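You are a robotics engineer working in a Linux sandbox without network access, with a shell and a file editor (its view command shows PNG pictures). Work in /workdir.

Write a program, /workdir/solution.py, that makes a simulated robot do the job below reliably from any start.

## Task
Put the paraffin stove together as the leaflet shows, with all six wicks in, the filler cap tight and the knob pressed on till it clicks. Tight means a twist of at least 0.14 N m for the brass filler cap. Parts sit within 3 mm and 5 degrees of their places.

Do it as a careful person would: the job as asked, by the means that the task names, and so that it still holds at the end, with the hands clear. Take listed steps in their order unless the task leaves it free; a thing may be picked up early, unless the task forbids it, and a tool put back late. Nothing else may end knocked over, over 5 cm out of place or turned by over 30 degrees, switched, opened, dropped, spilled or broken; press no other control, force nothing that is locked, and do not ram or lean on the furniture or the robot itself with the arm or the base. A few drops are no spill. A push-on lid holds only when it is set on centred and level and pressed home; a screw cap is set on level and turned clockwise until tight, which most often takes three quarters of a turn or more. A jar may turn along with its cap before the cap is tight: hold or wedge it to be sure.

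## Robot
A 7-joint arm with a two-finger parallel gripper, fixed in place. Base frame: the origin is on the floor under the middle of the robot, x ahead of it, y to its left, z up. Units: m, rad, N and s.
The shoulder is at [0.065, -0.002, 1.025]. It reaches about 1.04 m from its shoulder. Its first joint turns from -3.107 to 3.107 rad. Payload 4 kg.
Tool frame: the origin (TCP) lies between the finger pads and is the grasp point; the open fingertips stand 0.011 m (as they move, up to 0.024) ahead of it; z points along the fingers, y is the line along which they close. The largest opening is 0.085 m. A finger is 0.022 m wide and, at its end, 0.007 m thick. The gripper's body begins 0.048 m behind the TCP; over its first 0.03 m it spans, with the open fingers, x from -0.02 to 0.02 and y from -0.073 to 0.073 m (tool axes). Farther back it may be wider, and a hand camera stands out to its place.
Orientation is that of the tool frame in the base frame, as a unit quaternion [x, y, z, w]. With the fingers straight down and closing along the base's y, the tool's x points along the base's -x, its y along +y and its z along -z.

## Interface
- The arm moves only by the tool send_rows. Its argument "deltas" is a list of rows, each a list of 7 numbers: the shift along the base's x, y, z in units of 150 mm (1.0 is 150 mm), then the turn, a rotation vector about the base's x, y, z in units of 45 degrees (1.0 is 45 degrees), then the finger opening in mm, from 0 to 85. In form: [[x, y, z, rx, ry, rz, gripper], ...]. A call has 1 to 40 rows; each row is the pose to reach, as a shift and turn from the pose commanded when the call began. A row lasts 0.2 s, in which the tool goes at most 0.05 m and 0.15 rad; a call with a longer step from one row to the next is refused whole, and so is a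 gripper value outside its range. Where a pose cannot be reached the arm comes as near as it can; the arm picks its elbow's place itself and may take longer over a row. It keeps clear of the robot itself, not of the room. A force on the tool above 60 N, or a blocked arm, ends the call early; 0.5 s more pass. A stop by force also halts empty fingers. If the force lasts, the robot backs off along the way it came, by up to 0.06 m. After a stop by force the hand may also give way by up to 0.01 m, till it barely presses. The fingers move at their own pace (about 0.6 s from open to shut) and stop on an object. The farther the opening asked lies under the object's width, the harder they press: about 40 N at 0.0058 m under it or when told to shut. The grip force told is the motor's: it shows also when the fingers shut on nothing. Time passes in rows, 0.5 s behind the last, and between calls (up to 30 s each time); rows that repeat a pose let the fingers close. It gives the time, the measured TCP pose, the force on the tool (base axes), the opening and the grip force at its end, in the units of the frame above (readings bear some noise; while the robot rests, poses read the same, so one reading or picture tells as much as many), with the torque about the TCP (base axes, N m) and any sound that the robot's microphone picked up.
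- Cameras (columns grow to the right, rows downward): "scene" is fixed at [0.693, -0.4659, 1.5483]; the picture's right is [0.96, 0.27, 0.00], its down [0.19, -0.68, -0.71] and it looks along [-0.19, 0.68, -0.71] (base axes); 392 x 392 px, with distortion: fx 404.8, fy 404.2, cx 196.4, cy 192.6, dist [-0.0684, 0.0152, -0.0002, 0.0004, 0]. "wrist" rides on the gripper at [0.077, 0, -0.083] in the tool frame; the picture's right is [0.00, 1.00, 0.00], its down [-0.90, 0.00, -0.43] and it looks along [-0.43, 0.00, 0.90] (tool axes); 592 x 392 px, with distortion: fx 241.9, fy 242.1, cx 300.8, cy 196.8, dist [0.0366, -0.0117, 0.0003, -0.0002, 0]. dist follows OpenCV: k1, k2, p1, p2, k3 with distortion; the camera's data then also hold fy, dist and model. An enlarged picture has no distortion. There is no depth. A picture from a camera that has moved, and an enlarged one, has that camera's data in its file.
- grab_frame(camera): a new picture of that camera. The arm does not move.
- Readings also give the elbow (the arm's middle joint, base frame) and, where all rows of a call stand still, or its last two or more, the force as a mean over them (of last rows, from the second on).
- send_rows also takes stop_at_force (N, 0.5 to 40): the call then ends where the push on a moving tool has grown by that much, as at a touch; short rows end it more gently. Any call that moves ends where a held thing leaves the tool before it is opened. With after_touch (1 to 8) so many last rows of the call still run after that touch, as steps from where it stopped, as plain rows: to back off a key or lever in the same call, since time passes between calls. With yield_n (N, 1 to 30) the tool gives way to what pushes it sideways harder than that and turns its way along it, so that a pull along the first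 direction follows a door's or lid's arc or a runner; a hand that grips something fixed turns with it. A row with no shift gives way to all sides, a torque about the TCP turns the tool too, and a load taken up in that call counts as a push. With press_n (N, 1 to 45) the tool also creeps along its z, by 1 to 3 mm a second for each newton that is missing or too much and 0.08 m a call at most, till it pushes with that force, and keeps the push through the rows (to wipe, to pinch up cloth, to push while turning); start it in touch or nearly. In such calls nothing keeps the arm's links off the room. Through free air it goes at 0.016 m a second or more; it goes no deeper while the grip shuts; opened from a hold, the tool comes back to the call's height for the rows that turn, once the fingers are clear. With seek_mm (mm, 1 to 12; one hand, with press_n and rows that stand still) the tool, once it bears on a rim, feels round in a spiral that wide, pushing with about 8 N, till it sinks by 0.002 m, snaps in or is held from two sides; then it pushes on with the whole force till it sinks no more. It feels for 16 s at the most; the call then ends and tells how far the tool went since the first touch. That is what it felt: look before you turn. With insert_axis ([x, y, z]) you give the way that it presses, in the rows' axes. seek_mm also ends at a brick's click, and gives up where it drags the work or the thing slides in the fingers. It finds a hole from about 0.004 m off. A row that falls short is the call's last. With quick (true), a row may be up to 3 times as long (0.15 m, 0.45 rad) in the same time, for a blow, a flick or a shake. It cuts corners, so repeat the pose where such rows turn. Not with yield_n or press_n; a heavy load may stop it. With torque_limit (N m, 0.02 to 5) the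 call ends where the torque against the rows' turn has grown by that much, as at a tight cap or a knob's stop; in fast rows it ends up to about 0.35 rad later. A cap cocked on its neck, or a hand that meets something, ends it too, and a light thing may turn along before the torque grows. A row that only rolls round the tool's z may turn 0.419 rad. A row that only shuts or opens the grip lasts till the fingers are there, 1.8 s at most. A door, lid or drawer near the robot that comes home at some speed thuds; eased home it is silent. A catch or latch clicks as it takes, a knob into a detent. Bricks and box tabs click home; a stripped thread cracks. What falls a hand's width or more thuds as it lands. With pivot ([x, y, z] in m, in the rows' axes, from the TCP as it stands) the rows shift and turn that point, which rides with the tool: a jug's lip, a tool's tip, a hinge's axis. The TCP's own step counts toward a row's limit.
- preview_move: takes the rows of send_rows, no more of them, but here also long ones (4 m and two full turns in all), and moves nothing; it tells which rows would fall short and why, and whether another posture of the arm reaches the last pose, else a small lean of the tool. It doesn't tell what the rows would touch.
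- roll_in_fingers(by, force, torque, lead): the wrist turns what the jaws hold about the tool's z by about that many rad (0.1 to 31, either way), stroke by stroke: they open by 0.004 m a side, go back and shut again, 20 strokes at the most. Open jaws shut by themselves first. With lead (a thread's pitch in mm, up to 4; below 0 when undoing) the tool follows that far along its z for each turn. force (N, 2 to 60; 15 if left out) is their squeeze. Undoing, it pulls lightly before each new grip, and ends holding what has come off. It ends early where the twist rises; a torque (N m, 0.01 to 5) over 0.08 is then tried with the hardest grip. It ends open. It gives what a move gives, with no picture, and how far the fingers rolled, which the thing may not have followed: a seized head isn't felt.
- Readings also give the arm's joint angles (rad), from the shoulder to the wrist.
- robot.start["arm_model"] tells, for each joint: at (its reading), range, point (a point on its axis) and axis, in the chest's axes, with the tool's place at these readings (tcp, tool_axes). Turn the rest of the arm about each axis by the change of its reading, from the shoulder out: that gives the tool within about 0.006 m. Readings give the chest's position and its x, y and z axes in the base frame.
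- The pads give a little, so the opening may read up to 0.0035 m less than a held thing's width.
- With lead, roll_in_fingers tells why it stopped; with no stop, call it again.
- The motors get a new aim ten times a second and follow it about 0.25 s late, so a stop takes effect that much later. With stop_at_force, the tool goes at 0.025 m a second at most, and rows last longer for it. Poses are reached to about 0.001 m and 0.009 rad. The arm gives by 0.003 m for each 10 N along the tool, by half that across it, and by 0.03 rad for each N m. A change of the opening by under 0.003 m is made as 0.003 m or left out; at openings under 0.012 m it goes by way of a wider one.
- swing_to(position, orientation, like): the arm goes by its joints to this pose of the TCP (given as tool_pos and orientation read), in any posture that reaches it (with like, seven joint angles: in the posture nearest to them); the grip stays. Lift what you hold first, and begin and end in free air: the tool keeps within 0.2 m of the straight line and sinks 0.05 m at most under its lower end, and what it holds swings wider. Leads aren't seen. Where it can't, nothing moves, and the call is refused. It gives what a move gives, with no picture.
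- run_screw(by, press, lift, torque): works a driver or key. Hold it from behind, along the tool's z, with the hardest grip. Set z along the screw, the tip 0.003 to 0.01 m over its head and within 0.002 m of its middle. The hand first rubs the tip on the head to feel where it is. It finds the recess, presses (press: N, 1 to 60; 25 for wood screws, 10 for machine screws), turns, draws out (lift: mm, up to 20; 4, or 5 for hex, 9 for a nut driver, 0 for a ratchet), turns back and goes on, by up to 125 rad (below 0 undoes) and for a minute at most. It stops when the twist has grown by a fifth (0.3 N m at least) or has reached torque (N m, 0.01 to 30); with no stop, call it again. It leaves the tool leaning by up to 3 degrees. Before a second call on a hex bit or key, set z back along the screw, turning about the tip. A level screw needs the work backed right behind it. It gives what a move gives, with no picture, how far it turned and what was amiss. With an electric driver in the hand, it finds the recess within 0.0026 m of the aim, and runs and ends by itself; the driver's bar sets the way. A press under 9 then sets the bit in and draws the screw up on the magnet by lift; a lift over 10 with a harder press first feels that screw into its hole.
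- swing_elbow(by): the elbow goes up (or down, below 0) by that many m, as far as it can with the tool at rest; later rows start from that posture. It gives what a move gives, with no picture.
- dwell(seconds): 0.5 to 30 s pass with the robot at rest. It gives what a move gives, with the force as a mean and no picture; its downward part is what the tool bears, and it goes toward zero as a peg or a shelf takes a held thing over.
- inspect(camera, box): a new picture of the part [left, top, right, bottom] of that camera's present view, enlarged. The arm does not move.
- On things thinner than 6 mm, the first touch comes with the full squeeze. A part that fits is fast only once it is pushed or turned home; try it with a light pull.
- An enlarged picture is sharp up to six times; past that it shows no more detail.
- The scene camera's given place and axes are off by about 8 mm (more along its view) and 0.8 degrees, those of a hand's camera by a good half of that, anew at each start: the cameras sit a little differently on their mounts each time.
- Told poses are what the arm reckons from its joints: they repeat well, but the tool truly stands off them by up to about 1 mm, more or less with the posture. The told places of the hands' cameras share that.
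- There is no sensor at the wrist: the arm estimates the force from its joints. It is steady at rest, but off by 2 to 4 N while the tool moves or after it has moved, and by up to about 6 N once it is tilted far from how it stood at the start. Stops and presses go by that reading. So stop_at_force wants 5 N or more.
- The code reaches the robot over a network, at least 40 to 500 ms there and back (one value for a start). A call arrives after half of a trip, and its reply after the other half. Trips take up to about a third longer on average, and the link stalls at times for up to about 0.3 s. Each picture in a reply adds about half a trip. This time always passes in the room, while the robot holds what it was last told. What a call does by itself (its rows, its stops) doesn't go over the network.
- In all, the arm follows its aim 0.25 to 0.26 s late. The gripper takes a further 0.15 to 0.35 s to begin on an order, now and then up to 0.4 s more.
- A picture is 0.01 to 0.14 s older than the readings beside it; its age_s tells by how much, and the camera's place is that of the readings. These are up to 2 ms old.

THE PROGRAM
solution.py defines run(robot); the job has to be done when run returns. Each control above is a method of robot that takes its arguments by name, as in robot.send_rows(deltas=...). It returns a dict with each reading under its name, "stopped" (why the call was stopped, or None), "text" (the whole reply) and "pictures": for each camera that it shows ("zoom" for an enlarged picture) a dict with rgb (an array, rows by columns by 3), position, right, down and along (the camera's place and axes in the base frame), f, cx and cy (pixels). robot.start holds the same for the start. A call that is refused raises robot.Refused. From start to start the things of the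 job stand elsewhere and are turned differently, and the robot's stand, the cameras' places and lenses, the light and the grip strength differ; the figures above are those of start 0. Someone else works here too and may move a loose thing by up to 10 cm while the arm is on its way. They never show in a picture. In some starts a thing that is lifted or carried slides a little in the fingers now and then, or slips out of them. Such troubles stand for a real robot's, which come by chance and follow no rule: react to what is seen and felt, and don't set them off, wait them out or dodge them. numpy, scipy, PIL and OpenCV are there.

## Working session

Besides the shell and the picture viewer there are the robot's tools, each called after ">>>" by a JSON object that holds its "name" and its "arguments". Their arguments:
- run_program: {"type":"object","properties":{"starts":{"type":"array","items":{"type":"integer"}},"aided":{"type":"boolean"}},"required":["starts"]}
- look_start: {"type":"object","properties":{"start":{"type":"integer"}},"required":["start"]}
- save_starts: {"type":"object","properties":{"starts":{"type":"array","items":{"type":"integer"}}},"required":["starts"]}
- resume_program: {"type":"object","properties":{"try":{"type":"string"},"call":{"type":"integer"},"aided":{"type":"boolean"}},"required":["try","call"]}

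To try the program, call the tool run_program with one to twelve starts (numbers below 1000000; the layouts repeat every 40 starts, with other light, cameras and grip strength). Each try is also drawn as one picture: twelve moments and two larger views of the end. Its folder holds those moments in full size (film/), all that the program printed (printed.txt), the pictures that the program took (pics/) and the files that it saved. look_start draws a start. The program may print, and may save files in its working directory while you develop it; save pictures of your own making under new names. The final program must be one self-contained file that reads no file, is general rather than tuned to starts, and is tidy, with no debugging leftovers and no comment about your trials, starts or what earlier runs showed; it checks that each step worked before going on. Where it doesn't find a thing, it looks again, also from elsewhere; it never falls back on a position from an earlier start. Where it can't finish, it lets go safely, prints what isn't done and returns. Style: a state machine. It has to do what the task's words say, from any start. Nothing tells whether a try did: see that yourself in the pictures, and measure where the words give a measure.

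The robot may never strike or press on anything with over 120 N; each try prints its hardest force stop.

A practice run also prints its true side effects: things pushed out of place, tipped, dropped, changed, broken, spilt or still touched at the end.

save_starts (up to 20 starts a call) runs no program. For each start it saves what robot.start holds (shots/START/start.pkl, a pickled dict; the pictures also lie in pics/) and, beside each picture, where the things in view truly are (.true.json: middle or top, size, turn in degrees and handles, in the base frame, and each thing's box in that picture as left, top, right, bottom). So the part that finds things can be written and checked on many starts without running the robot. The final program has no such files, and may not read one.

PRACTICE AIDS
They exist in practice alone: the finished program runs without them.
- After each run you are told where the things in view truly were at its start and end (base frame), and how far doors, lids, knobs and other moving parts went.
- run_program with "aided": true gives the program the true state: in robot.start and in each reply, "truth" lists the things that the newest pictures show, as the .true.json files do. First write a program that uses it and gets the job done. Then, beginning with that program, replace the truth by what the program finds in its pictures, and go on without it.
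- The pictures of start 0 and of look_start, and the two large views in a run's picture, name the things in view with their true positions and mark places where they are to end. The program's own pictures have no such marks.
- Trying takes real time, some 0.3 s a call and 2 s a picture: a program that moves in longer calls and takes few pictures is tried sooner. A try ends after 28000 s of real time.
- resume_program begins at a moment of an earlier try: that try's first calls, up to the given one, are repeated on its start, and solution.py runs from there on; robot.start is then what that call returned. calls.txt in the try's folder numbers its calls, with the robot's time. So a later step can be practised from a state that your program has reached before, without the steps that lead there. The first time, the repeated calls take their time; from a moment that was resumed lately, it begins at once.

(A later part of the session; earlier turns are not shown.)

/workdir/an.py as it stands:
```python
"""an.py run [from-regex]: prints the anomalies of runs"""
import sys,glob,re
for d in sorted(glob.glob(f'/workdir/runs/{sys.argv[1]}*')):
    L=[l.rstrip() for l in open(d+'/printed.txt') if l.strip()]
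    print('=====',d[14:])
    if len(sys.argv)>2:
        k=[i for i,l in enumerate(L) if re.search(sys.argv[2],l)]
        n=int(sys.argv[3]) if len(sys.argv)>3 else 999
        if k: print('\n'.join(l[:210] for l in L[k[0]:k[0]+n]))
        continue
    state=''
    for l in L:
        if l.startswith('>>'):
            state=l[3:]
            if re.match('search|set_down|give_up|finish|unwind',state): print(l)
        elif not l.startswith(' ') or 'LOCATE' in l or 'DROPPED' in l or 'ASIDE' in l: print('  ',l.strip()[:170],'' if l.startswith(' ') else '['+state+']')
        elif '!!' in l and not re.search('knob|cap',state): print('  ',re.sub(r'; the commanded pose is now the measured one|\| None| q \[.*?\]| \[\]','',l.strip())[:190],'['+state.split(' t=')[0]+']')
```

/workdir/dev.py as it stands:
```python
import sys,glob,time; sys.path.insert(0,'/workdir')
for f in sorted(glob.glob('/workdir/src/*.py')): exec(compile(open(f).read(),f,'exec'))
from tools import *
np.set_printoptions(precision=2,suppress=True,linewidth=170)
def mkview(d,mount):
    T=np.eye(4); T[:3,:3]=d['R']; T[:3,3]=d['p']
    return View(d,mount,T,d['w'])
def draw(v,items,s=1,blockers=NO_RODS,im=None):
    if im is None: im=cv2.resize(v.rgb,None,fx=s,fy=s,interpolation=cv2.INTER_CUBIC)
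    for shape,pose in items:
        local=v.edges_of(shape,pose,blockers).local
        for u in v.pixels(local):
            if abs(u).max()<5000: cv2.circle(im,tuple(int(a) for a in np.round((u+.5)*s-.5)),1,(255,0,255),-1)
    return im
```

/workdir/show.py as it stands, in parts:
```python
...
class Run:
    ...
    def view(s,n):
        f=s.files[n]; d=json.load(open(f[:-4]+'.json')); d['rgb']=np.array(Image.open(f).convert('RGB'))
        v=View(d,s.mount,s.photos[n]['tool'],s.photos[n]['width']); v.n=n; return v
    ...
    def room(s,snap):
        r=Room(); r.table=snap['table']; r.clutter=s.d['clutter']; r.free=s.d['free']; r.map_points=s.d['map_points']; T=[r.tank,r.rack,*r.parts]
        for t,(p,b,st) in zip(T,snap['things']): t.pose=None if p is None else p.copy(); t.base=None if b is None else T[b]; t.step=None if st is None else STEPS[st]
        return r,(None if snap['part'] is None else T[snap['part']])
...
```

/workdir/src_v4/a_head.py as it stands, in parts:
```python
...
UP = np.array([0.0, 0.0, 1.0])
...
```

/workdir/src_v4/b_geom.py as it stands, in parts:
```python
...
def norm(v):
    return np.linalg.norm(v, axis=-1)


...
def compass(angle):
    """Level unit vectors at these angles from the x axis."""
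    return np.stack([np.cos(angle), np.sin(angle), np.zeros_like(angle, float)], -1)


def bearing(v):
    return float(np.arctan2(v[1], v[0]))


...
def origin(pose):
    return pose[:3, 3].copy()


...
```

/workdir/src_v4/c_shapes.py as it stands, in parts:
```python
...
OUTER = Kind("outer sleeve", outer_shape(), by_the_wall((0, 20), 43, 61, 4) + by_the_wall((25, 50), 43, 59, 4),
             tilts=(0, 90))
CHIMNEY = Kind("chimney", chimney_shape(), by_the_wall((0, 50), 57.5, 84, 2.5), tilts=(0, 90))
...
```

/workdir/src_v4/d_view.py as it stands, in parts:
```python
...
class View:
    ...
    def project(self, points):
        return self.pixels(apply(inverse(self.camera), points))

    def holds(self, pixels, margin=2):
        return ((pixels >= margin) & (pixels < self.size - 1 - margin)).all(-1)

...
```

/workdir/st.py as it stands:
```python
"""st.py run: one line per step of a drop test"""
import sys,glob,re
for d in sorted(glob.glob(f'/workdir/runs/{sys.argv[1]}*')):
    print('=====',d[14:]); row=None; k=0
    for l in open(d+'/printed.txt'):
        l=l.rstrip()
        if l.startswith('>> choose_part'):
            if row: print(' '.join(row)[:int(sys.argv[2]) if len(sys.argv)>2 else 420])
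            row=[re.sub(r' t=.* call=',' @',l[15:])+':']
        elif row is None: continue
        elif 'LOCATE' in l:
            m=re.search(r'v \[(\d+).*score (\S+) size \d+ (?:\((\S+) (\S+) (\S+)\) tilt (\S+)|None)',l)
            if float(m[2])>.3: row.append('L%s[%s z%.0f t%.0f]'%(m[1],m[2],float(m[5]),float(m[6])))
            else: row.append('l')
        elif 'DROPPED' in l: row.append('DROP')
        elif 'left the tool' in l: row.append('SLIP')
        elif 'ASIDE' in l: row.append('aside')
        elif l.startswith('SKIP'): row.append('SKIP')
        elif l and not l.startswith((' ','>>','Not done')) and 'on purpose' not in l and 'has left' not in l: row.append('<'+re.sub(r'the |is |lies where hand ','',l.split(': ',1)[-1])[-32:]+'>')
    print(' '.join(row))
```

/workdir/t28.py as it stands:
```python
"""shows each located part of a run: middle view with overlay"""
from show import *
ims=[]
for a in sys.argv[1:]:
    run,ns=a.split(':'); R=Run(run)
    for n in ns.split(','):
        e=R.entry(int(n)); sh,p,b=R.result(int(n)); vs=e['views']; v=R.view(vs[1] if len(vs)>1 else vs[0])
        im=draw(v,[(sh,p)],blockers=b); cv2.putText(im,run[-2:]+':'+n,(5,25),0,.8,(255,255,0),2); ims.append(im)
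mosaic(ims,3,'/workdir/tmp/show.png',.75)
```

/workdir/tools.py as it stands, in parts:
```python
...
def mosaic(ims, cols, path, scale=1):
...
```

View /workdir/tmp/show.png

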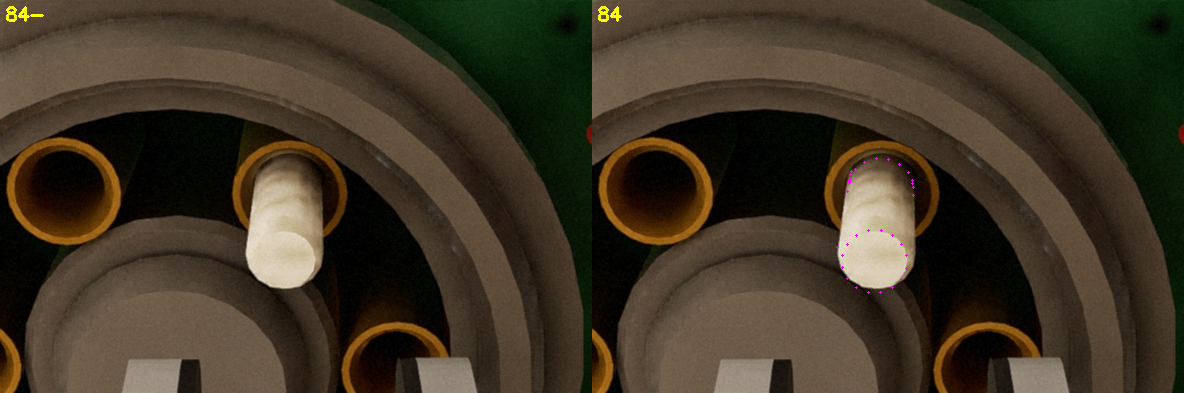

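```bash
cd /workdir; python st.py 024 300; python slips.py 14 2>&1 | tail -30
```

```text
===== 024_start10
knob @50: DROP L34[0.80 z18 t180] <lies where hand cannot get at it> SKIP
filler cap @74: DROP L41[0.81 z0 t0]
wick @131: DROP L60[0.36 z56 t1]
wick @177: DROP L77[0.69 z90 t74]
wick @268: DROP L120[0.68 z61 t91] <wick not seen on its seat> L134[0.55 z55 t0]
wick @331: DROP L141[0.42 z0 t0]
wick @379: DROP L158[0.68 z5 t90] aside aside aside aside <lies where hand cannot get at it> SKIP
wick @466: DROP L176[0.65 z5 t90] aside aside aside aside <lies where hand cannot get at it> SKIP
inner sleeve @547: DROP L194[0.57 z60 t180] aside < no way to set inner sleeve down> SKIP
outer sleeve @587: DROP L204[0.63 z1 t0]
chimney @636: DROP l l l l L233[0.33 z162 t56] <chimney not where it was> l l l l l L253[0.55 z59 t90]
leg @781: DROP L271[0.55 z9 t90] aside <leg not seen on its seat> L356[0.52 z83 t44] aside <leg not seen on its seat> L382[0.44 z9 t90] <lies where hand cannot get at it> SKIP
leg @1016: DROP L389[0.58 z9 t90] aside aside <leg not seen on its seat> L453[0.61 z9 t90] aside aside <leg not seen on its seat> L477[0.71 z55 t0]
leg @1238: DROP L484[0.57 z9 t90] aside <hand met something> L493[0.73 z9 t90]
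top ring @1378: <hand met something> L545[0.83 z0 t0] DROP <tank not to be seen> <tank not to be seen> <tank not to be seen> <tank not to be seen> <tank not to be seen> <tank not to be seen> <tank not to be seen> <tank not to be seen> <tank not to be seen> <tank not to be seen> <tank not to be seen>
pan support @1610: DROP <tank not to be seen> <tank not to be seen> <tank not to be seen> <tank not to be seen> <tank not to be seen> <tank not to be seen> <tank not to be seen> <tank not to be seen> <tank not to be seen> <tank not to be seen> <tank not to be seen> <tank not to be seen> <tank not to
 @1851: <The stove complete.>
===== 024_start12
knob @35: DROP L22[0.67 z0 t0]
filler cap @92: DROP L38[0.71 z60 t0]
wick @163: DROP L69[0.36 z55 t1]
wick @210: DROP L86[0.44 z47 t132] aside <there no way to set wick down> SKIP
wick @248: DROP l L99[0.47 z46 t140] aside aside aside <lies where hand cannot get at it> SKIP
wick @325: DROP L115[0.35 z55 t1]
wick @372: DROP l L135[0.32 z2 t8] <hand met something> L141[0.36 z0 t0] <hand met something> l <hand met something> L153[0.36 z0 t0]
wick @483: DROP L169[0.32 z-0 t0]
inner sleeve @529: DROP L186[0.59 z86 t61] <lies where hand cannot get at it> SKIP
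outer sleeve @555: DROP L193[0.40 z92 t11] <rs did not close on outer sleeve> L199[0.61 z32 t63] <lies where hand cannot get at it> SKIP
chimney @602: DROP L205[0.79 z-0 t0]
leg @647: DROP L222[0.44 z-2 t81] <lies where hand cannot get at it> SKIP
leg @673: DROP L228[0.61 z9 t90] aside
leg @736: DROP L248[0.71 z9 t90] <leg not where it was> L254[0.67 z9 t90] <leg not where it was> L260[0.70 z9 t90] <leg not where it was> L266[0.68 z9 t90] <leg not where it was> L272[0.68 z9 t90] <leg not seen on its seat> L290[0.71 z55 t0]
top ring @868: DROP l l l l l l l l l l l l <top ring not to be seen> SKIP
pan support @989: DROP L336[0.84 z0 t0] <pan support not seen on its seat> L355[0.80 z182 t3] <pan support not seen on its seat> L374[0.79 z182 t2] <pan support not seen on its seat> L393[0.76 z180 t0] <pan support not seen on its seat> L412[0.79 z182 t2] <pan support not seen on its seat> L431[0.75
 @1600: <The stove complete.>
===== 024_start14
knob @35: DROP l l l L32[0.61 z0 t0]
filler cap @121: DROP L50[0.73 z17 t180] aside
wick @196: DROP L72[0.43 z-0 t0] <wick not seen on its seat> l l l l L98[0.31 z13 t100] <lies where hand cannot get at it> SKIP
wick @286: DROP L105[0.55 z61 t90] <lies where hand cannot get at it> SKIP
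wick @313: DROP L112[0.57 z5 t90] <lies where hand cannot get at it> SKIP
wick @340: DROP L119[0.54 z61 t90] <lies where hand cannot get at it> SKIP
wick @366: DROP L125[0.62 z4 t85] <hand met something> L131[0.60 z61 t90] <lies where hand cannot get at it> SKIP
wick @416: DROP L138[0.57 z5 t90] aside <lies where hand cannot get at it> SKIP
inner sleeve @456: DROP L147[0.64 z23 t90] aside aside aside
outer sleeve @597: DROP L200[0.31 z45 t99] <outer sleeve not where it was> L205[0.31 z57 t91] <lies where hand cannot get at it> SKIP
chimney @634: DROP l l l l L224[0.59 z-0 t0] SLIP L230[0.65 z-0 t0]
leg @736: DROP L247[0.62 z9 t90]
leg @791: DROP L267[0.62 z9 t90] aside aside aside aside aside SLIP SKIP
leg @975: DROP L338[0.60 z9 t90] SLIP L344[0.66 z9 t90]
top ring @1087: DROP L394[0.42 z99 t69] <top ring not seen on its seat> L413[0.40 z165 t38] <top ring not seen on its seat> L443[0.38 z166 t40] aside <hand met something> L471[0.74 z7 t4] <top ring not seen on its seat> L487[0.36 z165 t36] SKIP aside
pan support @1353: DROP L502[0.73 z-0 t0] <pan support not seen on its seat> L518[0.74 z180 t0] <pan support not seen on its seat> L535[0.75 z180 t0] <pan support not seen on its seat> L552[0.77 z180 t0] <pan support not seen on its seat> L569[0.72 z181 t0] <pan support not seen on its seat> L586[0.
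 @1861: <The stove complete.>
===== 024_start15
knob @36: DROP L22[0.69 z14 t87] <hand met something> L28[0.66 z14 t90] <lies where hand cannot get at it> SKIP
filler cap @82: DROP L35[0.84 z17 t180] <lies where hand cannot get at it> SKIP
wick @109: DROP L42[0.37 z-0 t0]
wick @155: DROP l
wick @200: DROP L76[0.50 z104 t147] aside aside <wick not where it was> L87[0.39 z5 t90] <lies where hand cannot get at it> SKIP
wick @274: DROP L93[0.49 z24 t1]
wick @321: DROP L110[0.59 z58 t86] <lies where hand cannot get at it> SKIP
wick @347: DROP L117[0.62 z59 t88] <lies where hand cannot get at it> SKIP
inner sleeve @373: DROP L123[0.41 z23 t90] <inner sleeve not where it was> L128[0.40 z28 t91] <rs did not close on inner sleeve> L134[0.38 z32 t96] <inner sleeve not where it was> L140[0.38 z21 t93] <inner sleeve not where it was> L145[0.36 z30 t85] <inner sleeve not where it was> L150[0.34 z23 t90]
outer sleeve @644: <outer sleeve not where it was> L204[0.67 z-0 t0] DROP L211[0.34 z85 t0]
chimney @685: DROP l l l l L230[0.60 z58 t90]
leg @775: SLIP DROP L249[0.58 z9 t90] <lies where hand cannot get at it> SKIP
leg @800: DROP L256[0.58 z-0 t0]
leg @849: DROP L272[0.68 z9 t90]
top ring @960: DROP l L336[0.58 z99 t72] <lies where hand cannot get at it> SKIP
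pan support @1001: DROP L343[0.72 z33 t34] <pan support not seen on its seat> L360[0.82 z180 t0] <pan support not seen on its seat> L375[0.80 z180 t0] <pan support not seen on its seat> L390[0.80 z180 t0] <pan support not seen on its seat> L405[0.78 z180 t0] <pan support not seen on its seat> L422[0
 @1577: <The stove complete.>
018_start9 23 grips
   #15 take_hold outer sleeve dt=0 h=152  -> 
020_start0 17 grips
020_start1 17 grips
020_start2 22 grips
   #10 carry outer sleeve dt=3 h=191  -> d=38 z=0.2 tilt=0.0 s=0.60
   #11 carry outer sleeve dt=3 h=191  -> d=3 z=0.1 tilt=0.0 s=0.62
   #18 carry top ring dt=3 h=101  -> d=100 z=-0.1 tilt=0.0 s=0.82
   #19 carry top ring dt=4 h=146  -> d=100 z=-0.2 tilt=0.0 s=0.81
020_start3 20 grips
021_start0 17 grips
   #15 carry top ring dt=3 h=89  -> d=100 z=-0.0 tilt=0.0 s=0.83
021_start1 16 grips
021_start3 16 grips
021_start4 16 grips
021_start5 17 grips
   #15 carry top ring dt=4 h=132  -> d=99 z=0.1 tilt=0.0 s=0.86
021_start6 16 grips
021_start7 17 grips
   #16 carry pan support dt=7 h=251 thud -> d=78 z=0.1 tilt=0.0 s=0.83
021_start8 2 grips
   #1 carry knob dt=9 h=146 thud -> d=123 z=18.0 tilt=180.0 s=0.79
024_start10 45 grips
024_start12 48 grips
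024_start14 55 grips
   #22 carry chimney dt=6 h=246  -> d=88 z=-0.1 tilt=0.0 s=0.65
   #31 carry leg dt=2 h=72  -> d=158 z=8.9 tilt=90.0 s=0.60
   #33 carry leg dt=3 h=125 thud -> d=44 z=9.0 tilt=90.0 s=0.66
024_start15 41 grips
   #21 carry leg dt=10 h=342 thud -> d=44 z=9.0 tilt=90.0 s=0.58
```

```bash
cd /workdir; time python t29.py 024_start10:34,158,194,382 024_start12:86,99,186,199,222 024_start14:105,112,119,131,138 024_start15:28,35,87,110,117,249 2>&1 | cut -c1-200
```

```text
10:34 knob d 0.63 tilt 180 dir 83 goals [4.8 8.8 8.8 8.8 8.8 4.9 8.9 8.9 8.9 8.9 5.  9.  9.  9.  9. ] best 30.0 None 0.7s
     192 grips
     [3.7 3.3 0.3] (170, 1, 0, 0) rel -37 pitch -10 roll -0 setting inf
     [3.9 3.3 0.1] (175, 1, 0, 0) rel -22 pitch -5 roll -0 setting inf
     [3.9 3.3 0.5] (170, 1, 0, 0) rel -22 pitch -10 roll -0 setting inf
10:158 wick d 0.58 tilt 90 dir 105 goals [4.5 8.5 8.5 8.5 8.5 4.6 8.6 8.6 8.6 8.6 5.2 9.2 9.2 9.2 9.2] best 14.1 ((95, 1, 0, 1), 'rel 103 pitch 5 roll 2') 1.0s
10:158 wick d 0.50 tilt 90 dir -90 goals [4.4 8.4 8.4 8.4 8.4 4.7 8.7 8.7 8.7 8.7 5.1 9.1 9.1 9.1 9.1] best 20.7 ((90, 1, 0, 2), 'rel -88 pitch -0 roll 5') 0.3s
10:158 wick d 0.50 tilt 90 dir -90 goals [4.4 8.4 8.4 8.4 8.4 4.7 8.7 8.7 8.7 8.7 5.1 9.1 9.1 9.1 9.1] best 20.3 ((90, 1, 0, 2), 'rel -88 pitch -0 roll 5') 0.2s
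10:158 wick d 0.50 tilt 90 dir -90 goals [4.4 8.4 8.4 8.4 8.4 4.7 8.7 8.7 8.7 8.7 5.1 9.1 9.1 9.1 9.1] best 19.4 ((90, 1, 0, 2), 'rel -88 pitch 0 roll 5') 0.4s
10:158 wick d 0.50 tilt 90 dir -90 goals [4.4 8.4 8.4 8.4 8.4 4.7 8.7 8.7 8.7 8.7 5.1 9.1 9.1 9.1 9.1] best 21.0 ((90, 1, 0, 2), 'rel -88 pitch -0 roll 5') 0.4s
10:194 inner sleeve d 0.63 tilt 180 dir 66 goals [5.4 9.4 9.4 9.4 9.4 5.5 9.5 9.5 9.5 9.5 5.6 9.6 9.6 9.6 9.6] best 20.2 ((-135, 2, 0, 0), 'rel 97 pitch 45 roll -0') 1.6s
10:382 leg d 0.78 tilt 90 dir -87 goals [ 9.7  9.7  9.7  9.7  9.8  9.8  9.8  9.8 10.2 10.2 10.2 10.2] best 30.0 None 0.4s
     94 grips
     [59.2  2.8  1.5] (85, 1, 0, 2) rel -84 pitch -5 roll -15 setting 10.1
     [59.6  3.4  1.7] (-85, 1, 0, 2) rel 96 pitch 5 roll 15 setting 9.9
     [61.6  2.7  2.2] (75, 1, 0, 2) rel -84 pitch -15 roll -15 setting 10.0
12:86 wick d 0.49 tilt 132 dir 113 goals [4.6 8.6 8.6 8.6 8.6 4.8 8.8 8.8 8.8 8.8 5.1 9.1 9.1 9.1 9.1] best 14.2 ((-130, 1, 0, 0), 'rel -51 pitch 5 roll -18') 0.6s
12:99 wick d 0.49 tilt 140 dir 113 goals [4.6 8.6 8.6 8.6 8.6 4.8 8.8 8.8 8.8 8.8 5.1 9.1 9.1 9.1 9.1] best 21.2 ((130, 1, 0, 0), 'rel 122 pitch -11 roll 8') 0.5s
12:99 wick d 0.57 tilt 90 dir 90 goals [4.2 8.2 8.2 8.2 8.2 4.7 8.7 8.7 8.7 8.7 5.  9.  9.  9.  9. ] best 11.9 ((105, 1, 0, 2), 'rel 89 pitch 15 roll -2') 0.9s
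12:99 wick d 0.57 tilt 90 dir 89 goals [4.2 8.2 8.2 8.2 8.2 4.7 8.7 8.7 8.7 8.7 5.  9.  9.  9.  9. ] best 12.0 ((-100, 1, 0, 2), 'rel -92 pitch -10 roll 2') 0.9s
12:99 wick d 0.57 tilt 90 dir 130 goals [4.2 8.2 8.2 8.2 8.2 4.7 8.7 8.7 8.7 8.7 5.  9.  9.  9.  9. ] best 30.0 None 0.2s
     0 grips
12:186 inner sleeve d 0.67 tilt 61 dir 1 goals [5.  9.  9.  9.  9.  5.3 9.3 9.3 9.3 9.3 5.5 9.5 9.5 9.5 9.5] best 30.0 None 0.4s
     332 grips
     [34.2  1.6  1.5] (95, 1, 0, 0) rel 0 pitch 34 roll 0 setting 9.6
     [38.6  1.6  1.6] (95, 1, 0, 0) rel -7 pitch 35 roll 13 setting 9.6
     [42.   1.5  0.3] (90, 1, 0, 0) rel -26 pitch 38 roll 39 setting 9.6
12:199 outer sleeve d 0.71 tilt 63 dir 4 goals [4.6 8.6 8.6 8.6 8.6 5.7 9.7 9.7 9.7 9.7 5.9 9.9 9.9 9.9 9.9] best 30.0 None 0.2s
     300 grips
     [inf  0. inf] (10, 0, 0, 0) rel -14 pitch -50 roll 27 setting 0.0
     [inf  0. inf] (10, 0, 0, 0) rel -6 pitch -52 roll 14 setting 0.0
     [inf  0. inf] (10, 0, 0, 0) rel 1 pitch -53 roll 0 setting 0.0
12:222 leg d 0.70 tilt 81 dir -95 goals [ 8.7  8.7  8.7  8.7  9.4  9.4  9.4  9.4 10.3 10.3 10.3] best 30.0 None 0.5s
     252 grips
     [40.7  4.9  0.7] (-115, 1, 0, 2) rel 92 pitch -35 roll 30 setting 8.8
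     [42.8  3.   0.6] (55, 1, 0, 2) rel -87 pitch -25 roll -30 setting 4.9
     [44.   2.3  0.5] (85, 1, 0, 0) rel -90 pitch 4 roll -15 setting 9.1
14:105 wick d 0.65 tilt 90 dir 118 goals [4.7 8.7 8.7 8.7 8.7 4.8 8.8 8.8 8.8 8.8 5.1 9.1 9.1 9.1 9.1] best 30.0 None 0.2s
     8 grips
     [inf  3. inf] (80, 1, 0, 2) rel 116 pitch -10 roll -18 setting 9.1
     [inf  3. inf] (85, 1, 0, 2) rel 116 pitch -5 roll -18 setting 9.1
     [inf  3. inf] (90, 1, 0, 2) rel 116 pitch 0 roll -18 setting 9.2
14:112 wick d 0.44 tilt 90 dir 150 goals [4.5 8.5 8.5 8.5 8.5 4.7 8.7 8.7 8.7 8.7 5.  9.  9.  9.  9. ] best 30.0 None 0.1s
     0 grips
14:119 wick d 0.65 tilt 90 dir 118 goals [4.7 8.7 8.7 8.7 8.7 4.8 8.8 8.8 8.8 8.8 5.1 9.1 9.1 9.1 9.1] best 30.0 None 0.1s
     10 grips
     [inf  3. inf] (80, 1, 0, 2) rel 116 pitch -10 roll -18 setting 9.1
     [inf  3. inf] (85, 1, 0, 2) rel 116 pitch -5 roll -18 setting 9.1
     [inf  3. inf] (90, 1, 0, 2) rel 116 pitch 0 roll -18 setting 9.2
14:131 wick d 0.65 tilt 90 dir 119 goals [4.7 8.7 8.7 8.7 8.7 4.8 8.8 8.8 8.8 8.8 5.1 9.1 9.1 9.1 9.1] best 30.0 None 0.2s
     10 grips
     [inf  3. inf] (80, 1, 0, 2) rel 117 pitch -10 roll -18 setting 9.1
     [inf  3. inf] (85, 1, 0, 2) rel 117 pitch -5 roll -18 setting 9.1
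     [inf  3. inf] (90, 1, 0, 2) rel 117 pitch 0 roll -18 setting 9.2
14:138 wick d 0.44 tilt 90 dir 150 goals [4.5 8.5 8.5 8.5 8.5 4.7 8.7 8.7 8.7 8.7 5.  9.  9.  9.  9. ] best 13.9 ((-90, 1, 0, 2), 'rel -32 pitch -0 roll 7') 0.4s
14:138 wick d 0.45 tilt 87 dir 126 goals [4.4 8.4 8.4 8.4 8.4 4.8 8.8 8.8 8.8 8.8 5.1 9.1 9.1 9.1 9.1] best 30.0 None 0.2s
     0 grips
15:28 knob d 0.61 tilt 90 dir 123 goals [4.7 8.7 8.7 8.7 8.7 4.8 8.8 8.8 8.8 8.8 4.9 8.9 8.9 8.9 8.9] best 30.0 None 0.3s
     16 grips
     [21.3  4.   0.1] (-95, 0, 0, 2) rel -57 pitch -5 roll -21 setting 8.8
     [24.3  3.6  3.5] (95, 0, 0, 2) rel 123 pitch 5 roll 21 setting 9.2
     [29.8  3.8  0.2] (-90, 0, 0, 2) rel -57 pitch -0 roll -21 setting 8.8
15:35 filler cap d 0.61 tilt 180 dir 67 goals [4.7 8.7 8.7 8.7 8.7 4.8 8.8 8.8 8.8 8.8 4.9 8.9 8.9 8.9 8.9] best 30.0 None 1.1s
     444 grips
     [3.4 3.4 0. ] (170, 1, 0, 0) rel -8 pitch -10 roll -0 setting inf
     [3.4 3.4 0. ] (175, 1, 0, 0) rel -8 pitch -5 roll -0 setting inf
     [3.4 3.4 0. ] (180, 1, 0, 0) rel -8 pitch -0 roll -0 setting inf
15:87 wick d 0.48 tilt 90 dir -23 goals [4.8 8.8 8.8 8.8 8.8 5.  9.  9.  9.  9.  5.4 9.4 9.4 9.4 9.4] best 30.0 None 0.2s
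     0 grips
15:110 wick d 0.56 tilt 86 dir -84 goals [4.8 8.8 8.8 8.8 8.8 5.  9.  9.  9.  9.  5.3 9.3 9.3 9.3 9.3] best 30.0 None 0.2s
     0 grips
15:117 wick d 0.56 tilt 88 dir -84 goals [4.8 8.8 8.8 8.8 8.8 5.  9.  9.  9.  9.  5.3 9.3 9.3 9.3 9.3] best 30.0 None 0.2s
     0 grips
15:249 leg d 0.56 tilt 90 dir -161 goals [ 9.9  9.9 10.  10.  10.  10. ] best 30.0 None 0.2s
     0 grips
real	0m21.980s
user	0m18.665s
sys	0m0.225s
```

```bash
cd /workdir; python t28.py 024_start12:86,99,186,199,222 024_start14:105,112,119,131 024_start15:28,110,249
```

```text
(no output)
```

View /workdir/tmp/show.png

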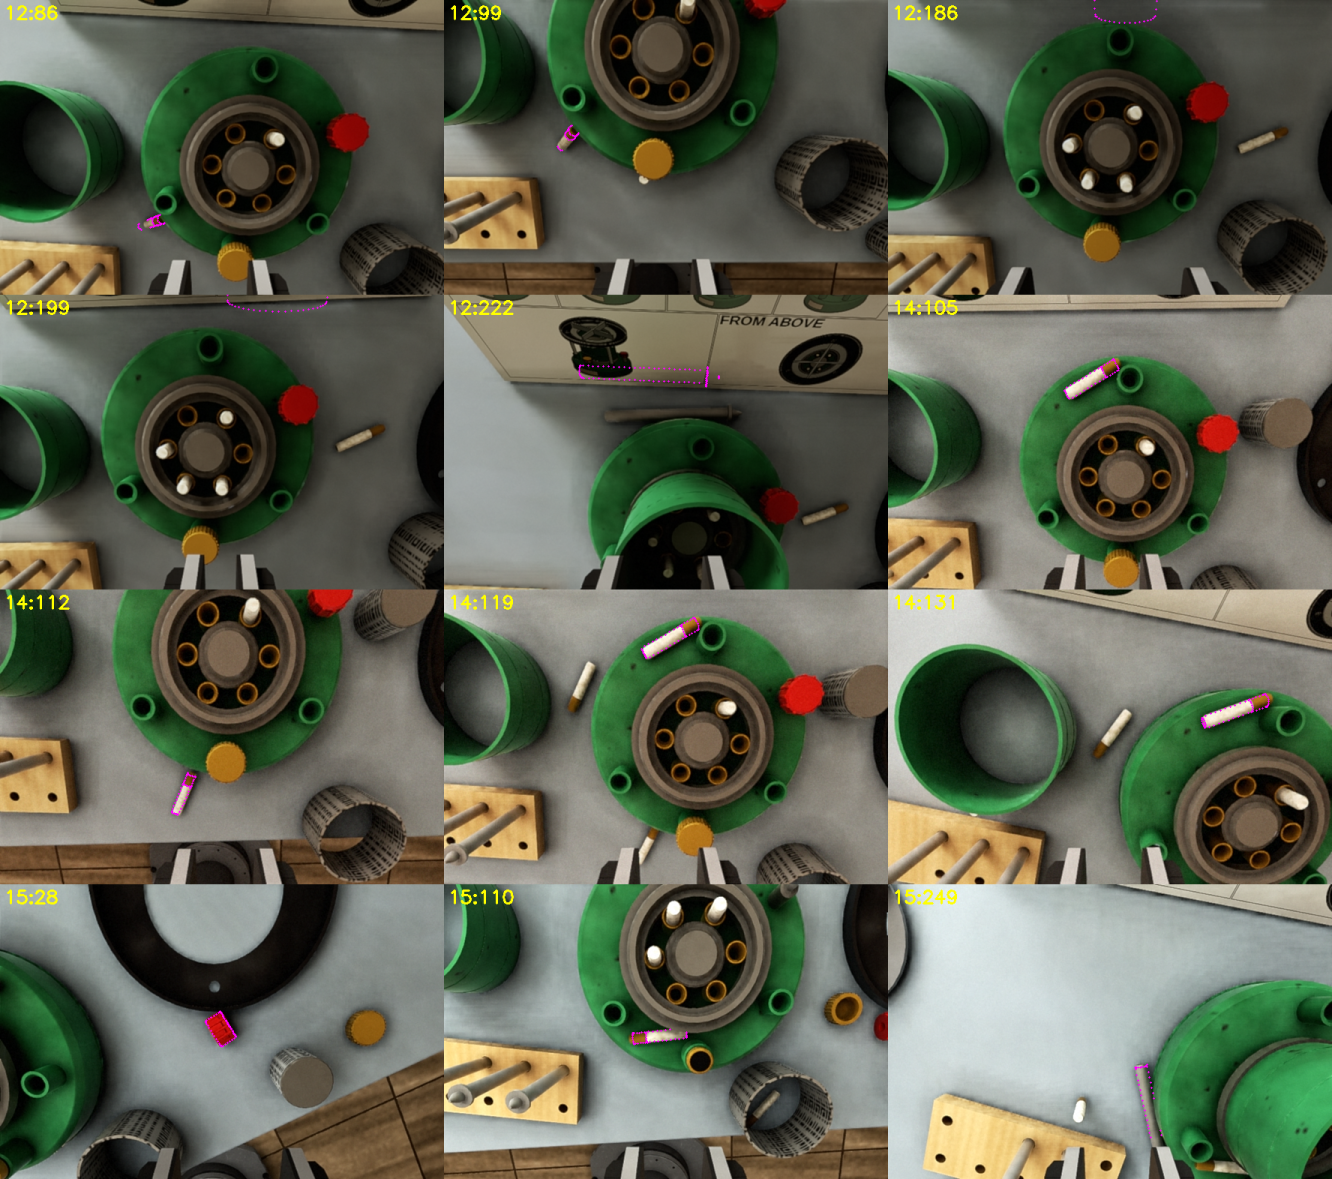

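```bash
cd /workdir; python an.py 024_start15 'LOCATE wick score 0.50' 48 | cut -c1-190 | grep -v "^>> take\|measure_held" | head -50; python show.py 024_start12 251 252 169 173 174 207- 208- 195- 196-
```

```text
===== 024_start15
      locate v [76, 77, 78] LOCATE wick score 0.50 size 98 (497.6 372.4 104.4) tilt 146.7 dir -146 yaw -128.4 | T-e [ 0.5 -0.2 -2.6] tilt 147 yaw -171.0
>> approach wick t=542 cpu=374 call=225
      grip cost 26.01 (-135, 2, 0, 1) rel -7 pitch 12 roll 0 crowd 3.0 (497.6 372.4 104.4) tilt 146.7 dir -146 yaw -128.4
      measure_loose v [79] score 0.62 (497.9 372.7 104.4) tilt 146.7 dir -145 yaw -128.2 | T-e [ 0.2 -0.5 -2.6] tilt 147 yaw -171.0
      measure_loose v [80] score 0.69 (497.7 372.5 104.4) tilt 146.7 dir -145 yaw -128.0 | T-e [ 0.4 -0.2 -2.6] tilt 147 yaw -171.0
>> carry wick t=584 cpu=375 call=232
      setting cost 18.21 ASIDE rel -86 pitch -45 roll -32 (416.9 334.6 4.9) tilt 90.0 dir 137 yaw -133.1
>> set_down wick t=594 cpu=376 call=236
   !! stopped in row 31: TOUCH | None | F [-0.6 -0.7  1.7] w 9.6 tcp [415.5 326.3 781. ] q [-0.   1.  -0.4  1.9 -1.   0.7  0.2] []
   !! stopped in row 2: TOUCH | None | F [-1.6 -2.   2.2] w 9.6 tcp [416.  326.3 780.6] q [-0.   1.  -0.4  1.9 -1.   0.7  0.2] []
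>> approach wick t=606 cpu=376 call=240
      grip cost 18.24 (90, 1, 0, 1) rel 88 pitch -1 roll 2 crowd 2.0 (416.8 334.4 4.9) tilt 90.7 dir 136 yaw -134.1
      measure_loose v [82] score 0.68 (425.3 341.6 5.0) tilt 90.7 dir 138 yaw -132.1 | T-e [ 0.8  0.4 -0.3] tilt 90 yaw 48.0
      measure_loose v [83] score 0.74 (425.3 341.8 5.0) tilt 90.7 dir 138 yaw -132.3 | T-e [ 0.8  0.1 -0.4] tilt 90 yaw 48.0
>> carry wick t=625 cpu=377 call=249
      setting cost 12.57 ASIDE rel -88 pitch -0 roll -1 (494.2 266.6 4.8) tilt 90.0 dir -61 yaw 29.0
>> set_down wick t=642 cpu=378 call=254
   !! stopped in row 17: TOUCH | None | F [ 1.1 -1.3  1.2] w 9.6 tcp [514.3 230.2 838. ] q [ 0.6  0.7  0.3  1.6 -0.2  0.9 -1.3] []
   !! stopped in row 3: TOUCH | None | F [ 0.1 -1.1  0.4] w 9.6 tcp [514.6 230.5 838. ] q [ 0.6  0.7  0.3  1.6 -0.2  0.9 -1.3] []
>> approach wick t=651 cpu=378 call=258
      grip cost 17.84 (90, 1, 0, 1) rel -88 pitch -0 roll -1 crowd 0.0 (493.7 266.7 5.1) tilt 90.4 dir -61 yaw 28.9
      measure_loose v [85] score 0.04 (487.6 265.4 5.1) tilt 90.4 dir -63 yaw 27.0 | T-e [ -8.9 -23.3  -0.6] tilt 90 yaw 94.0
approach: the wick is not where it was
>> recover wick t=653 cpu=379 call=260
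>> search wick t=660 cpu=379 call=263
      measure_stove v [86] scores 0.81 (546.9 393.2 0.0) tilt 0.0 dir 0 yaw -44.9 | T-e [ 1.4 -0.4 -0.9] tilt 0 yaw -45.0
      locate v [87, 88, 89] LOCATE wick score 0.39 size 145 (462.6 216.5 5.0) tilt 90.0 dir 4 yaw -86.0 | T-e [ 1.5 -0.4 -1.1] tilt 90 yaw 94.0
>> approach wick t=682 cpu=466 call=273
approach: the wick lies where the hand cannot get at it
SKIPPING wick
>> give_up wick t=682 cpu=467 call=273
Not done: wick, wick, wick, wick, inner sleeve, outer sleeve, chimney, leg, leg, leg, top ring, pan support
>> choose_part wick t=716 cpu=467 call=274
>> approach wick t=716 cpu=467 call=274
      grip cost 0.45 (15, 0, 0, 0) rel -3 pitch 15 roll 0 crowd 0.0 (269.5 500.2 5.0) tilt 0.0 dir 0 yaw 125.2
      measure_loose v [90] score 0.64 (269.4 500.8 5.0) tilt 0.0 dir 0 yaw 125.2 | T-e [ 0.4  0.4 -0.9] tilt 0 yaw -55.0
      measure_loose v [91] score 0.75 (269.6 500.6 5.0) tilt 0.0 dir 0 yaw 125.2 | T-e [ 0.3  0.6 -0.9] tilt 0 yaw -55.0
>> carry wick t=730 cpu=467 call=281
      setting cost 0.37 seat rel 2 pitch 15 roll 0 (523.5 416.4 62.0) tilt 0.0 dir 56 yaw 105.1
   DROPPED on purpose at [344.8 529.  884. ]
carry: dropped on purpose
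>> recover wick t=736 cpu=468 call=284
>> search wick t=742 cpu=468 call=287
```

View /workdir/tmp/show.png

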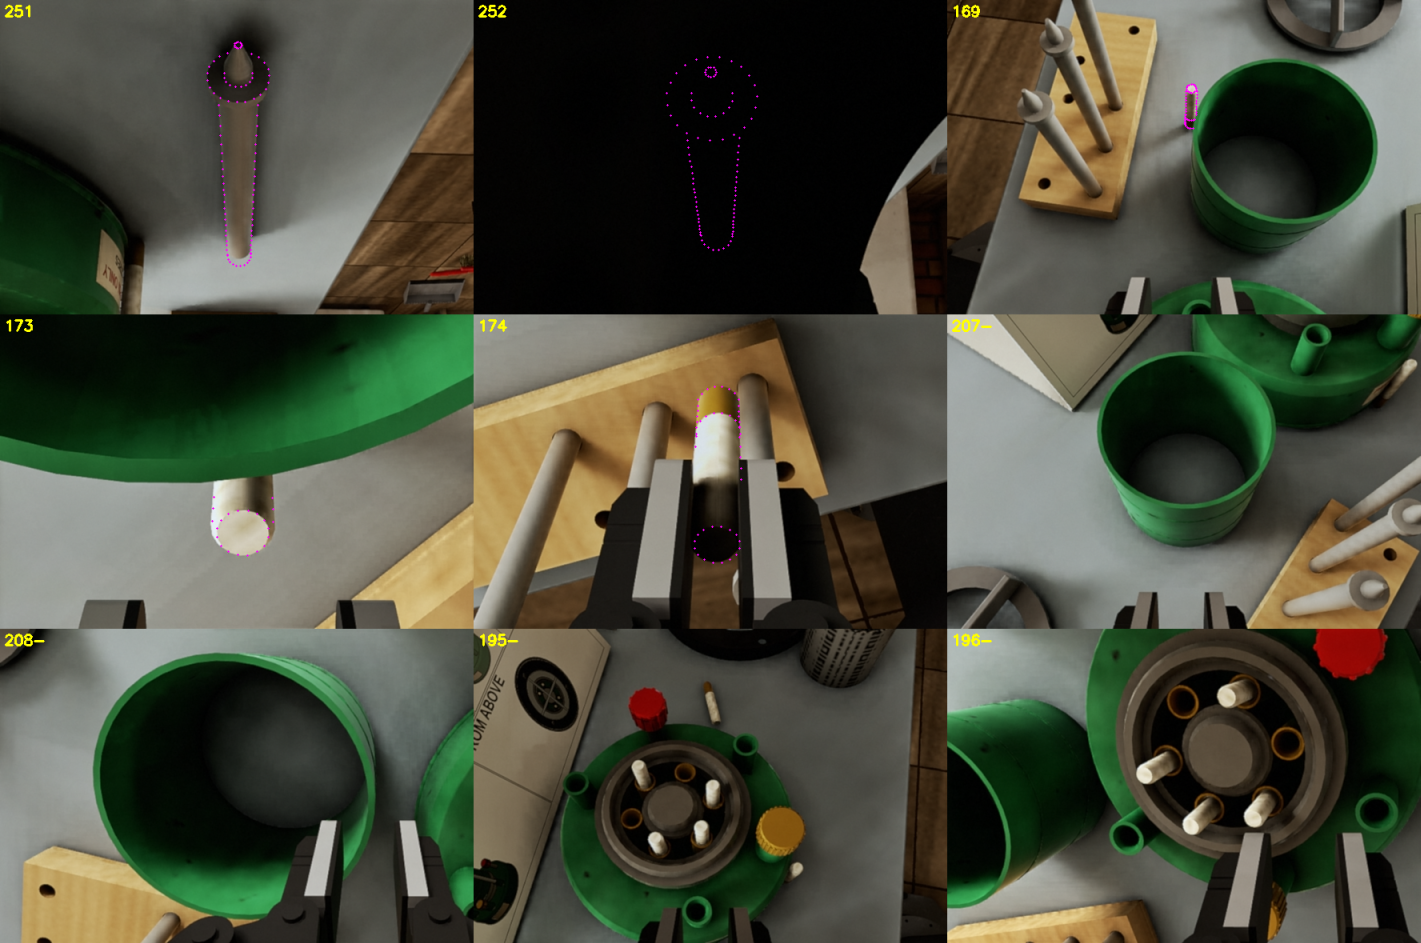

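```bash
cd /workdir; python show.py 024_start15 230- 231- 233- 234- 211 212 213 207- 208-; python an.py 024_start15 'LOCATE outer sleeve score 0.34' 4 | cut -c1-200; grep -h "chimney" -A14 runs/024_start15/printed.txt | grep "measure_seated\|LOCATE" | cut -c1-200 | head; grep -h "chimney" -A14 runs/024_start10/printed.txt | grep "measure_seated\|LOCATE\|measure_held" | cut -c1-200 | head -20
```

```text
===== 024_start15
      locate v [211, 212, 213] LOCATE outer sleeve score 0.34 size 441 (547.2 392.8 85.0) tilt 0.0 dir 0 yaw -44.9 | T-e [ 865.2 1052.8 -816.8] tilt 90 yaw 68.0
>> choose_part chimney t=2123 cpu=5642 call=685
>> approach chimney t=2123 cpu=5642 call=685
      grip cost 0.51 (5, 0, 0, 0) rel -4 pitch 5 roll 0 crowd 0.0 (418.3 588.8 0.0) tilt 0.0 dir 0 yaw 0.0
      locate v [93, 94, 95] LOCATE wick score 0.49 size 92 (291.8 520.7 23.9) tilt 0.6 dir 100 yaw -0.1 | T-e [ 1.5  0.  -0.7] tilt 0 yaw -55.0
      locate v [204, 205, 206] LOCATE outer sleeve score 0.67 size 342 (477.2 257.1 -0.0) tilt 0.0 dir 0 yaw 0.0 | T-e [ 1.2 -0.1 -0.8] tilt 0 yaw 139.0
      locate v [218, 219, 220] LOCATE chimney score 0.18 size 294 (547.2 391.9 88.7) tilt 8.2 dir 57 yaw -0.2 | T-e [-215.9  212.4  -77.6] tilt 90 yaw 51.0
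      locate v [221, 222, 223] LOCATE chimney score 0.19 size 315 (547.3 395.0 88.2) tilt 6.0 dir 47 yaw -0.1 | T-e [-215.7  211.4  -77.2] tilt 90 yaw 51.0
      locate v [224, 225, 226] LOCATE chimney score 0.19 size 255 (543.2 385.8 95.4) tilt 18.9 dir -144 yaw -0.6 | T-e [-195.8  233.3  -82.2] tilt 90 yaw 51.0
      locate v [227, 228, 229] LOCATE chimney score 0.20 size 136 (617.0 404.2 232.1) tilt 87.9 dir -164 yaw -64.7 | T-e [-236.4  218.8 -175.7] tilt 90 yaw 51.0
      locate v [230, 231, 232] LOCATE chimney score 0.60 size 216 (370.9 581.2 58.1) tilt 89.7 dir 142 yaw 51.4 | T-e [ 1.5 -0.6 -0.1] tilt 90 yaw 51.0
      measure_seated v [244] 0.76/65 0.74/64 score 0.76 off [ 0.5 -0.  -0.1] tilt 0.3 yaw 0.0 | T-e [ 0.3 -0.5 -1.3] tilt 180 yaw 28.0
      measure_held v [39] 0.70/24 0.70/23 0.69/23  change [-0.2 -0.3  0. ] 0.9deg w 31.8 | T-e [ 0.3 -1.3  0.3] tilt 1 yaw 169.0
      locate v [176, 177, 178] LOCATE wick score 0.65 size 131 (362.5 395.0 5.0) tilt 90.0 dir -41 yaw 49.0 | T-e [ 0.2 -0.2 -0.2] tilt 90 yaw 50.0
      locate v [194, 195, 196] LOCATE inner sleeve score 0.57 size 294 (641.1 248.6 60.1) tilt 180.0 dir 90 yaw -0.0 
      measure_held v [202] 0.52/43 0.74/66 0.76/70  change [ 2.  0. -0.] 3.0deg w 3.8 | T-e [-0.6 -0.5  0.7] tilt 0 yaw 131.0
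      measure_held v [219] 0.66/71 0.66/71 0.66/71  change [-0.2  0.1 -0.3] 0.3deg w 3.8 | T-e [-0.2 -0.3  0.7] tilt 0 yaw -30.0
      locate v [221, 222, 223] LOCATE chimney score 0.19 size 299 (542.3 397.9 87.9) tilt 9.3 dir 14 yaw -0.4 | T-e [-201.7  302.2  -75.8] tilt 90 yaw -111.0
      locate v [224, 225, 226] LOCATE chimney score 0.17 size 315 (545.5 391.0 87.8) tilt 10.0 dir 51 yaw -0.9 | T-e [-202.8  304.6  -75.6] tilt 90 yaw -111.0
      locate v [227, 228, 229] LOCATE chimney score 0.16 size 234 (544.4 396.1 97.4) tilt 26.2 dir -129 yaw -2.1 | T-e [-183.4  322.3  -81.1] tilt 90 yaw -111.0
      locate v [230, 231, 232] LOCATE chimney score 0.17 size 161 (547.6 394.3 115.8) tilt 44.0 dir -38 yaw 10.5 | T-e [-225.5  328.   -91. ] tilt 90 yaw -111.0
      locate v [233, 234, 235] LOCATE chimney score 0.33 size 51 (480.4 386.8 161.8) tilt 56.5 dir 121 yaw 10.8 | T-e [-112.2  281.1 -129. ] tilt 90 yaw -111.0
      locate v [238, 239, 240] LOCATE chimney score 0.14 size 243 (510.1 402.5 141.3) tilt 78.7 dir 145 yaw 41.2 | T-e [-124.1  272.6  -91.6] tilt 90 yaw -111.0
      locate v [241, 242, 243] LOCATE chimney score 0.16 size 314 (538.0 395.1 99.0) tilt 16.5 dir -176 yaw -2.1 | T-e [-176.5  307.9  -85.5] tilt 90 yaw -111.0
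      locate v [244, 245, 246] LOCATE chimney score 0.17 size 168 (513.9 386.0 160.1) tilt 63.9 dir 155 yaw 17.5 | T-e [-127.1  298.2 -122. ] tilt 90 yaw -111.0
      locate v [247, 248, 249] LOCATE chimney score 0.24 size 96 (508.8 401.7 137.9) tilt 92.1 dir 152 yaw 67.2 | T-e [-119.   277.7  -77.1] tilt 90 yaw -111.0
      locate v [250, 251, 252] LOCATE chimney score 0.17 size 170 (524.2 380.8 213.7) tilt 90.0 dir 16 yaw -74.2 | T-e [-221.9  308.3 -154.7] tilt 90 yaw -111.0
      locate v [253, 254, 255] LOCATE chimney score 0.55 size 220 (304.7 719.2 58.9) tilt 90.0 dir -21 yaw 68.7 | T-e [-1.   0.1  0.1] tilt 90 yaw -111.0
      measure_held v [258] 0.21/11 0.49/40 0.61/54  change [ 0.9  0.  -1.1] 5.7deg w 4.9 | T-e [0.  0.  0.1] tilt 17 yaw -65.0
      measure_held v [259] 0.18/8 0.48/39 0.61/54  change [ 0.9 -0.3 -1. ] 6.3deg w 4.9 | T-e [-0.1 -0.   0.1] tilt 17 yaw -65.0
      measure_held v [260] 0.16/7 0.55/46 0.57/49  change [ 1.4  0.2 -0.9] 5.9deg w 4.9 | T-e [-0.8 -0.2  0.3] tilt 2 yaw -59.0
      measure_held v [264] 0.12/2 0.44/34 0.47/37  change [ 1.9 -0.3 -1.2] 5.7deg w 4.9 | T-e [-0.5 -0.   0.6] tilt 2 yaw -59.0
```

View /workdir/tmp/show.png

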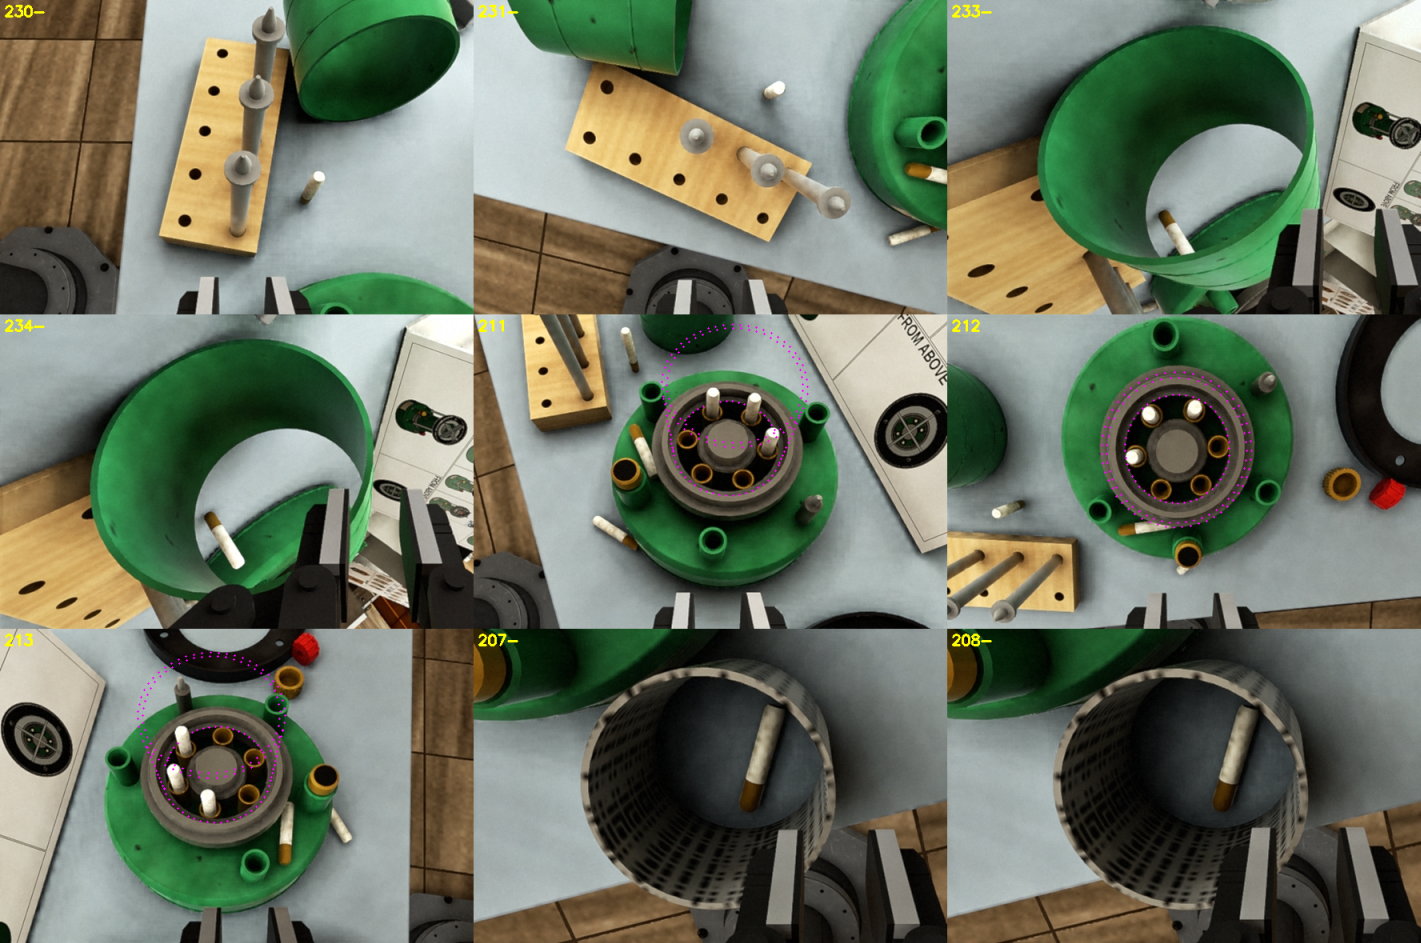

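```bash
cd /workdir; cat > t32.py <<'E'
"""unwraps the outside of upright tubes from survey pictures"""
from t13 import *
ims=[]
for run in sys.argv[1:]:
    R=Run(run); e=[e for e in R.log if e['what']=='choose_part'][0]; room,_=R.room(e['snap']); row=[]
    for kind,r,h in ((CHIMNEY,.059,.095),(OUTER,.0444,.07)):
        p=[t for t in room.parts if t.kind is kind][0].pose; best=None
        for n in range(18):
            v=R.view(n); eye=origin(v.camera); d=eye-origin(p); b=bearing(d)
            A,Z=np.meshgrid(np.linspace(b-.9,b+.9,200),np.linspace(h+.005,-.005,315))
            P=origin(p)+compass(A)*r+UP*Z[...,None]; px=v.project(P.reshape(-1,3)).reshape(315,200,2)
            if v.holds(px).all():
                q=norm(px[0,100]-px[-1,100])*(norm(d[:2])>1.5*r)
                if best is None or q>best[0]: best=(q,cv2.remap(v.rgb,px[...,0].astype('f'),px[...,1].astype('f'),cv2.INTER_CUBIC))
        if best: ims.append(np.clip(best[1].astype('f')*1.5,0,255).astype(np.uint8))
mosaic(ims,6,'tmp/show.png',1)
E
python t32.py 021_start{0,1,3,4,5,6}
```

```text
(no output)
```

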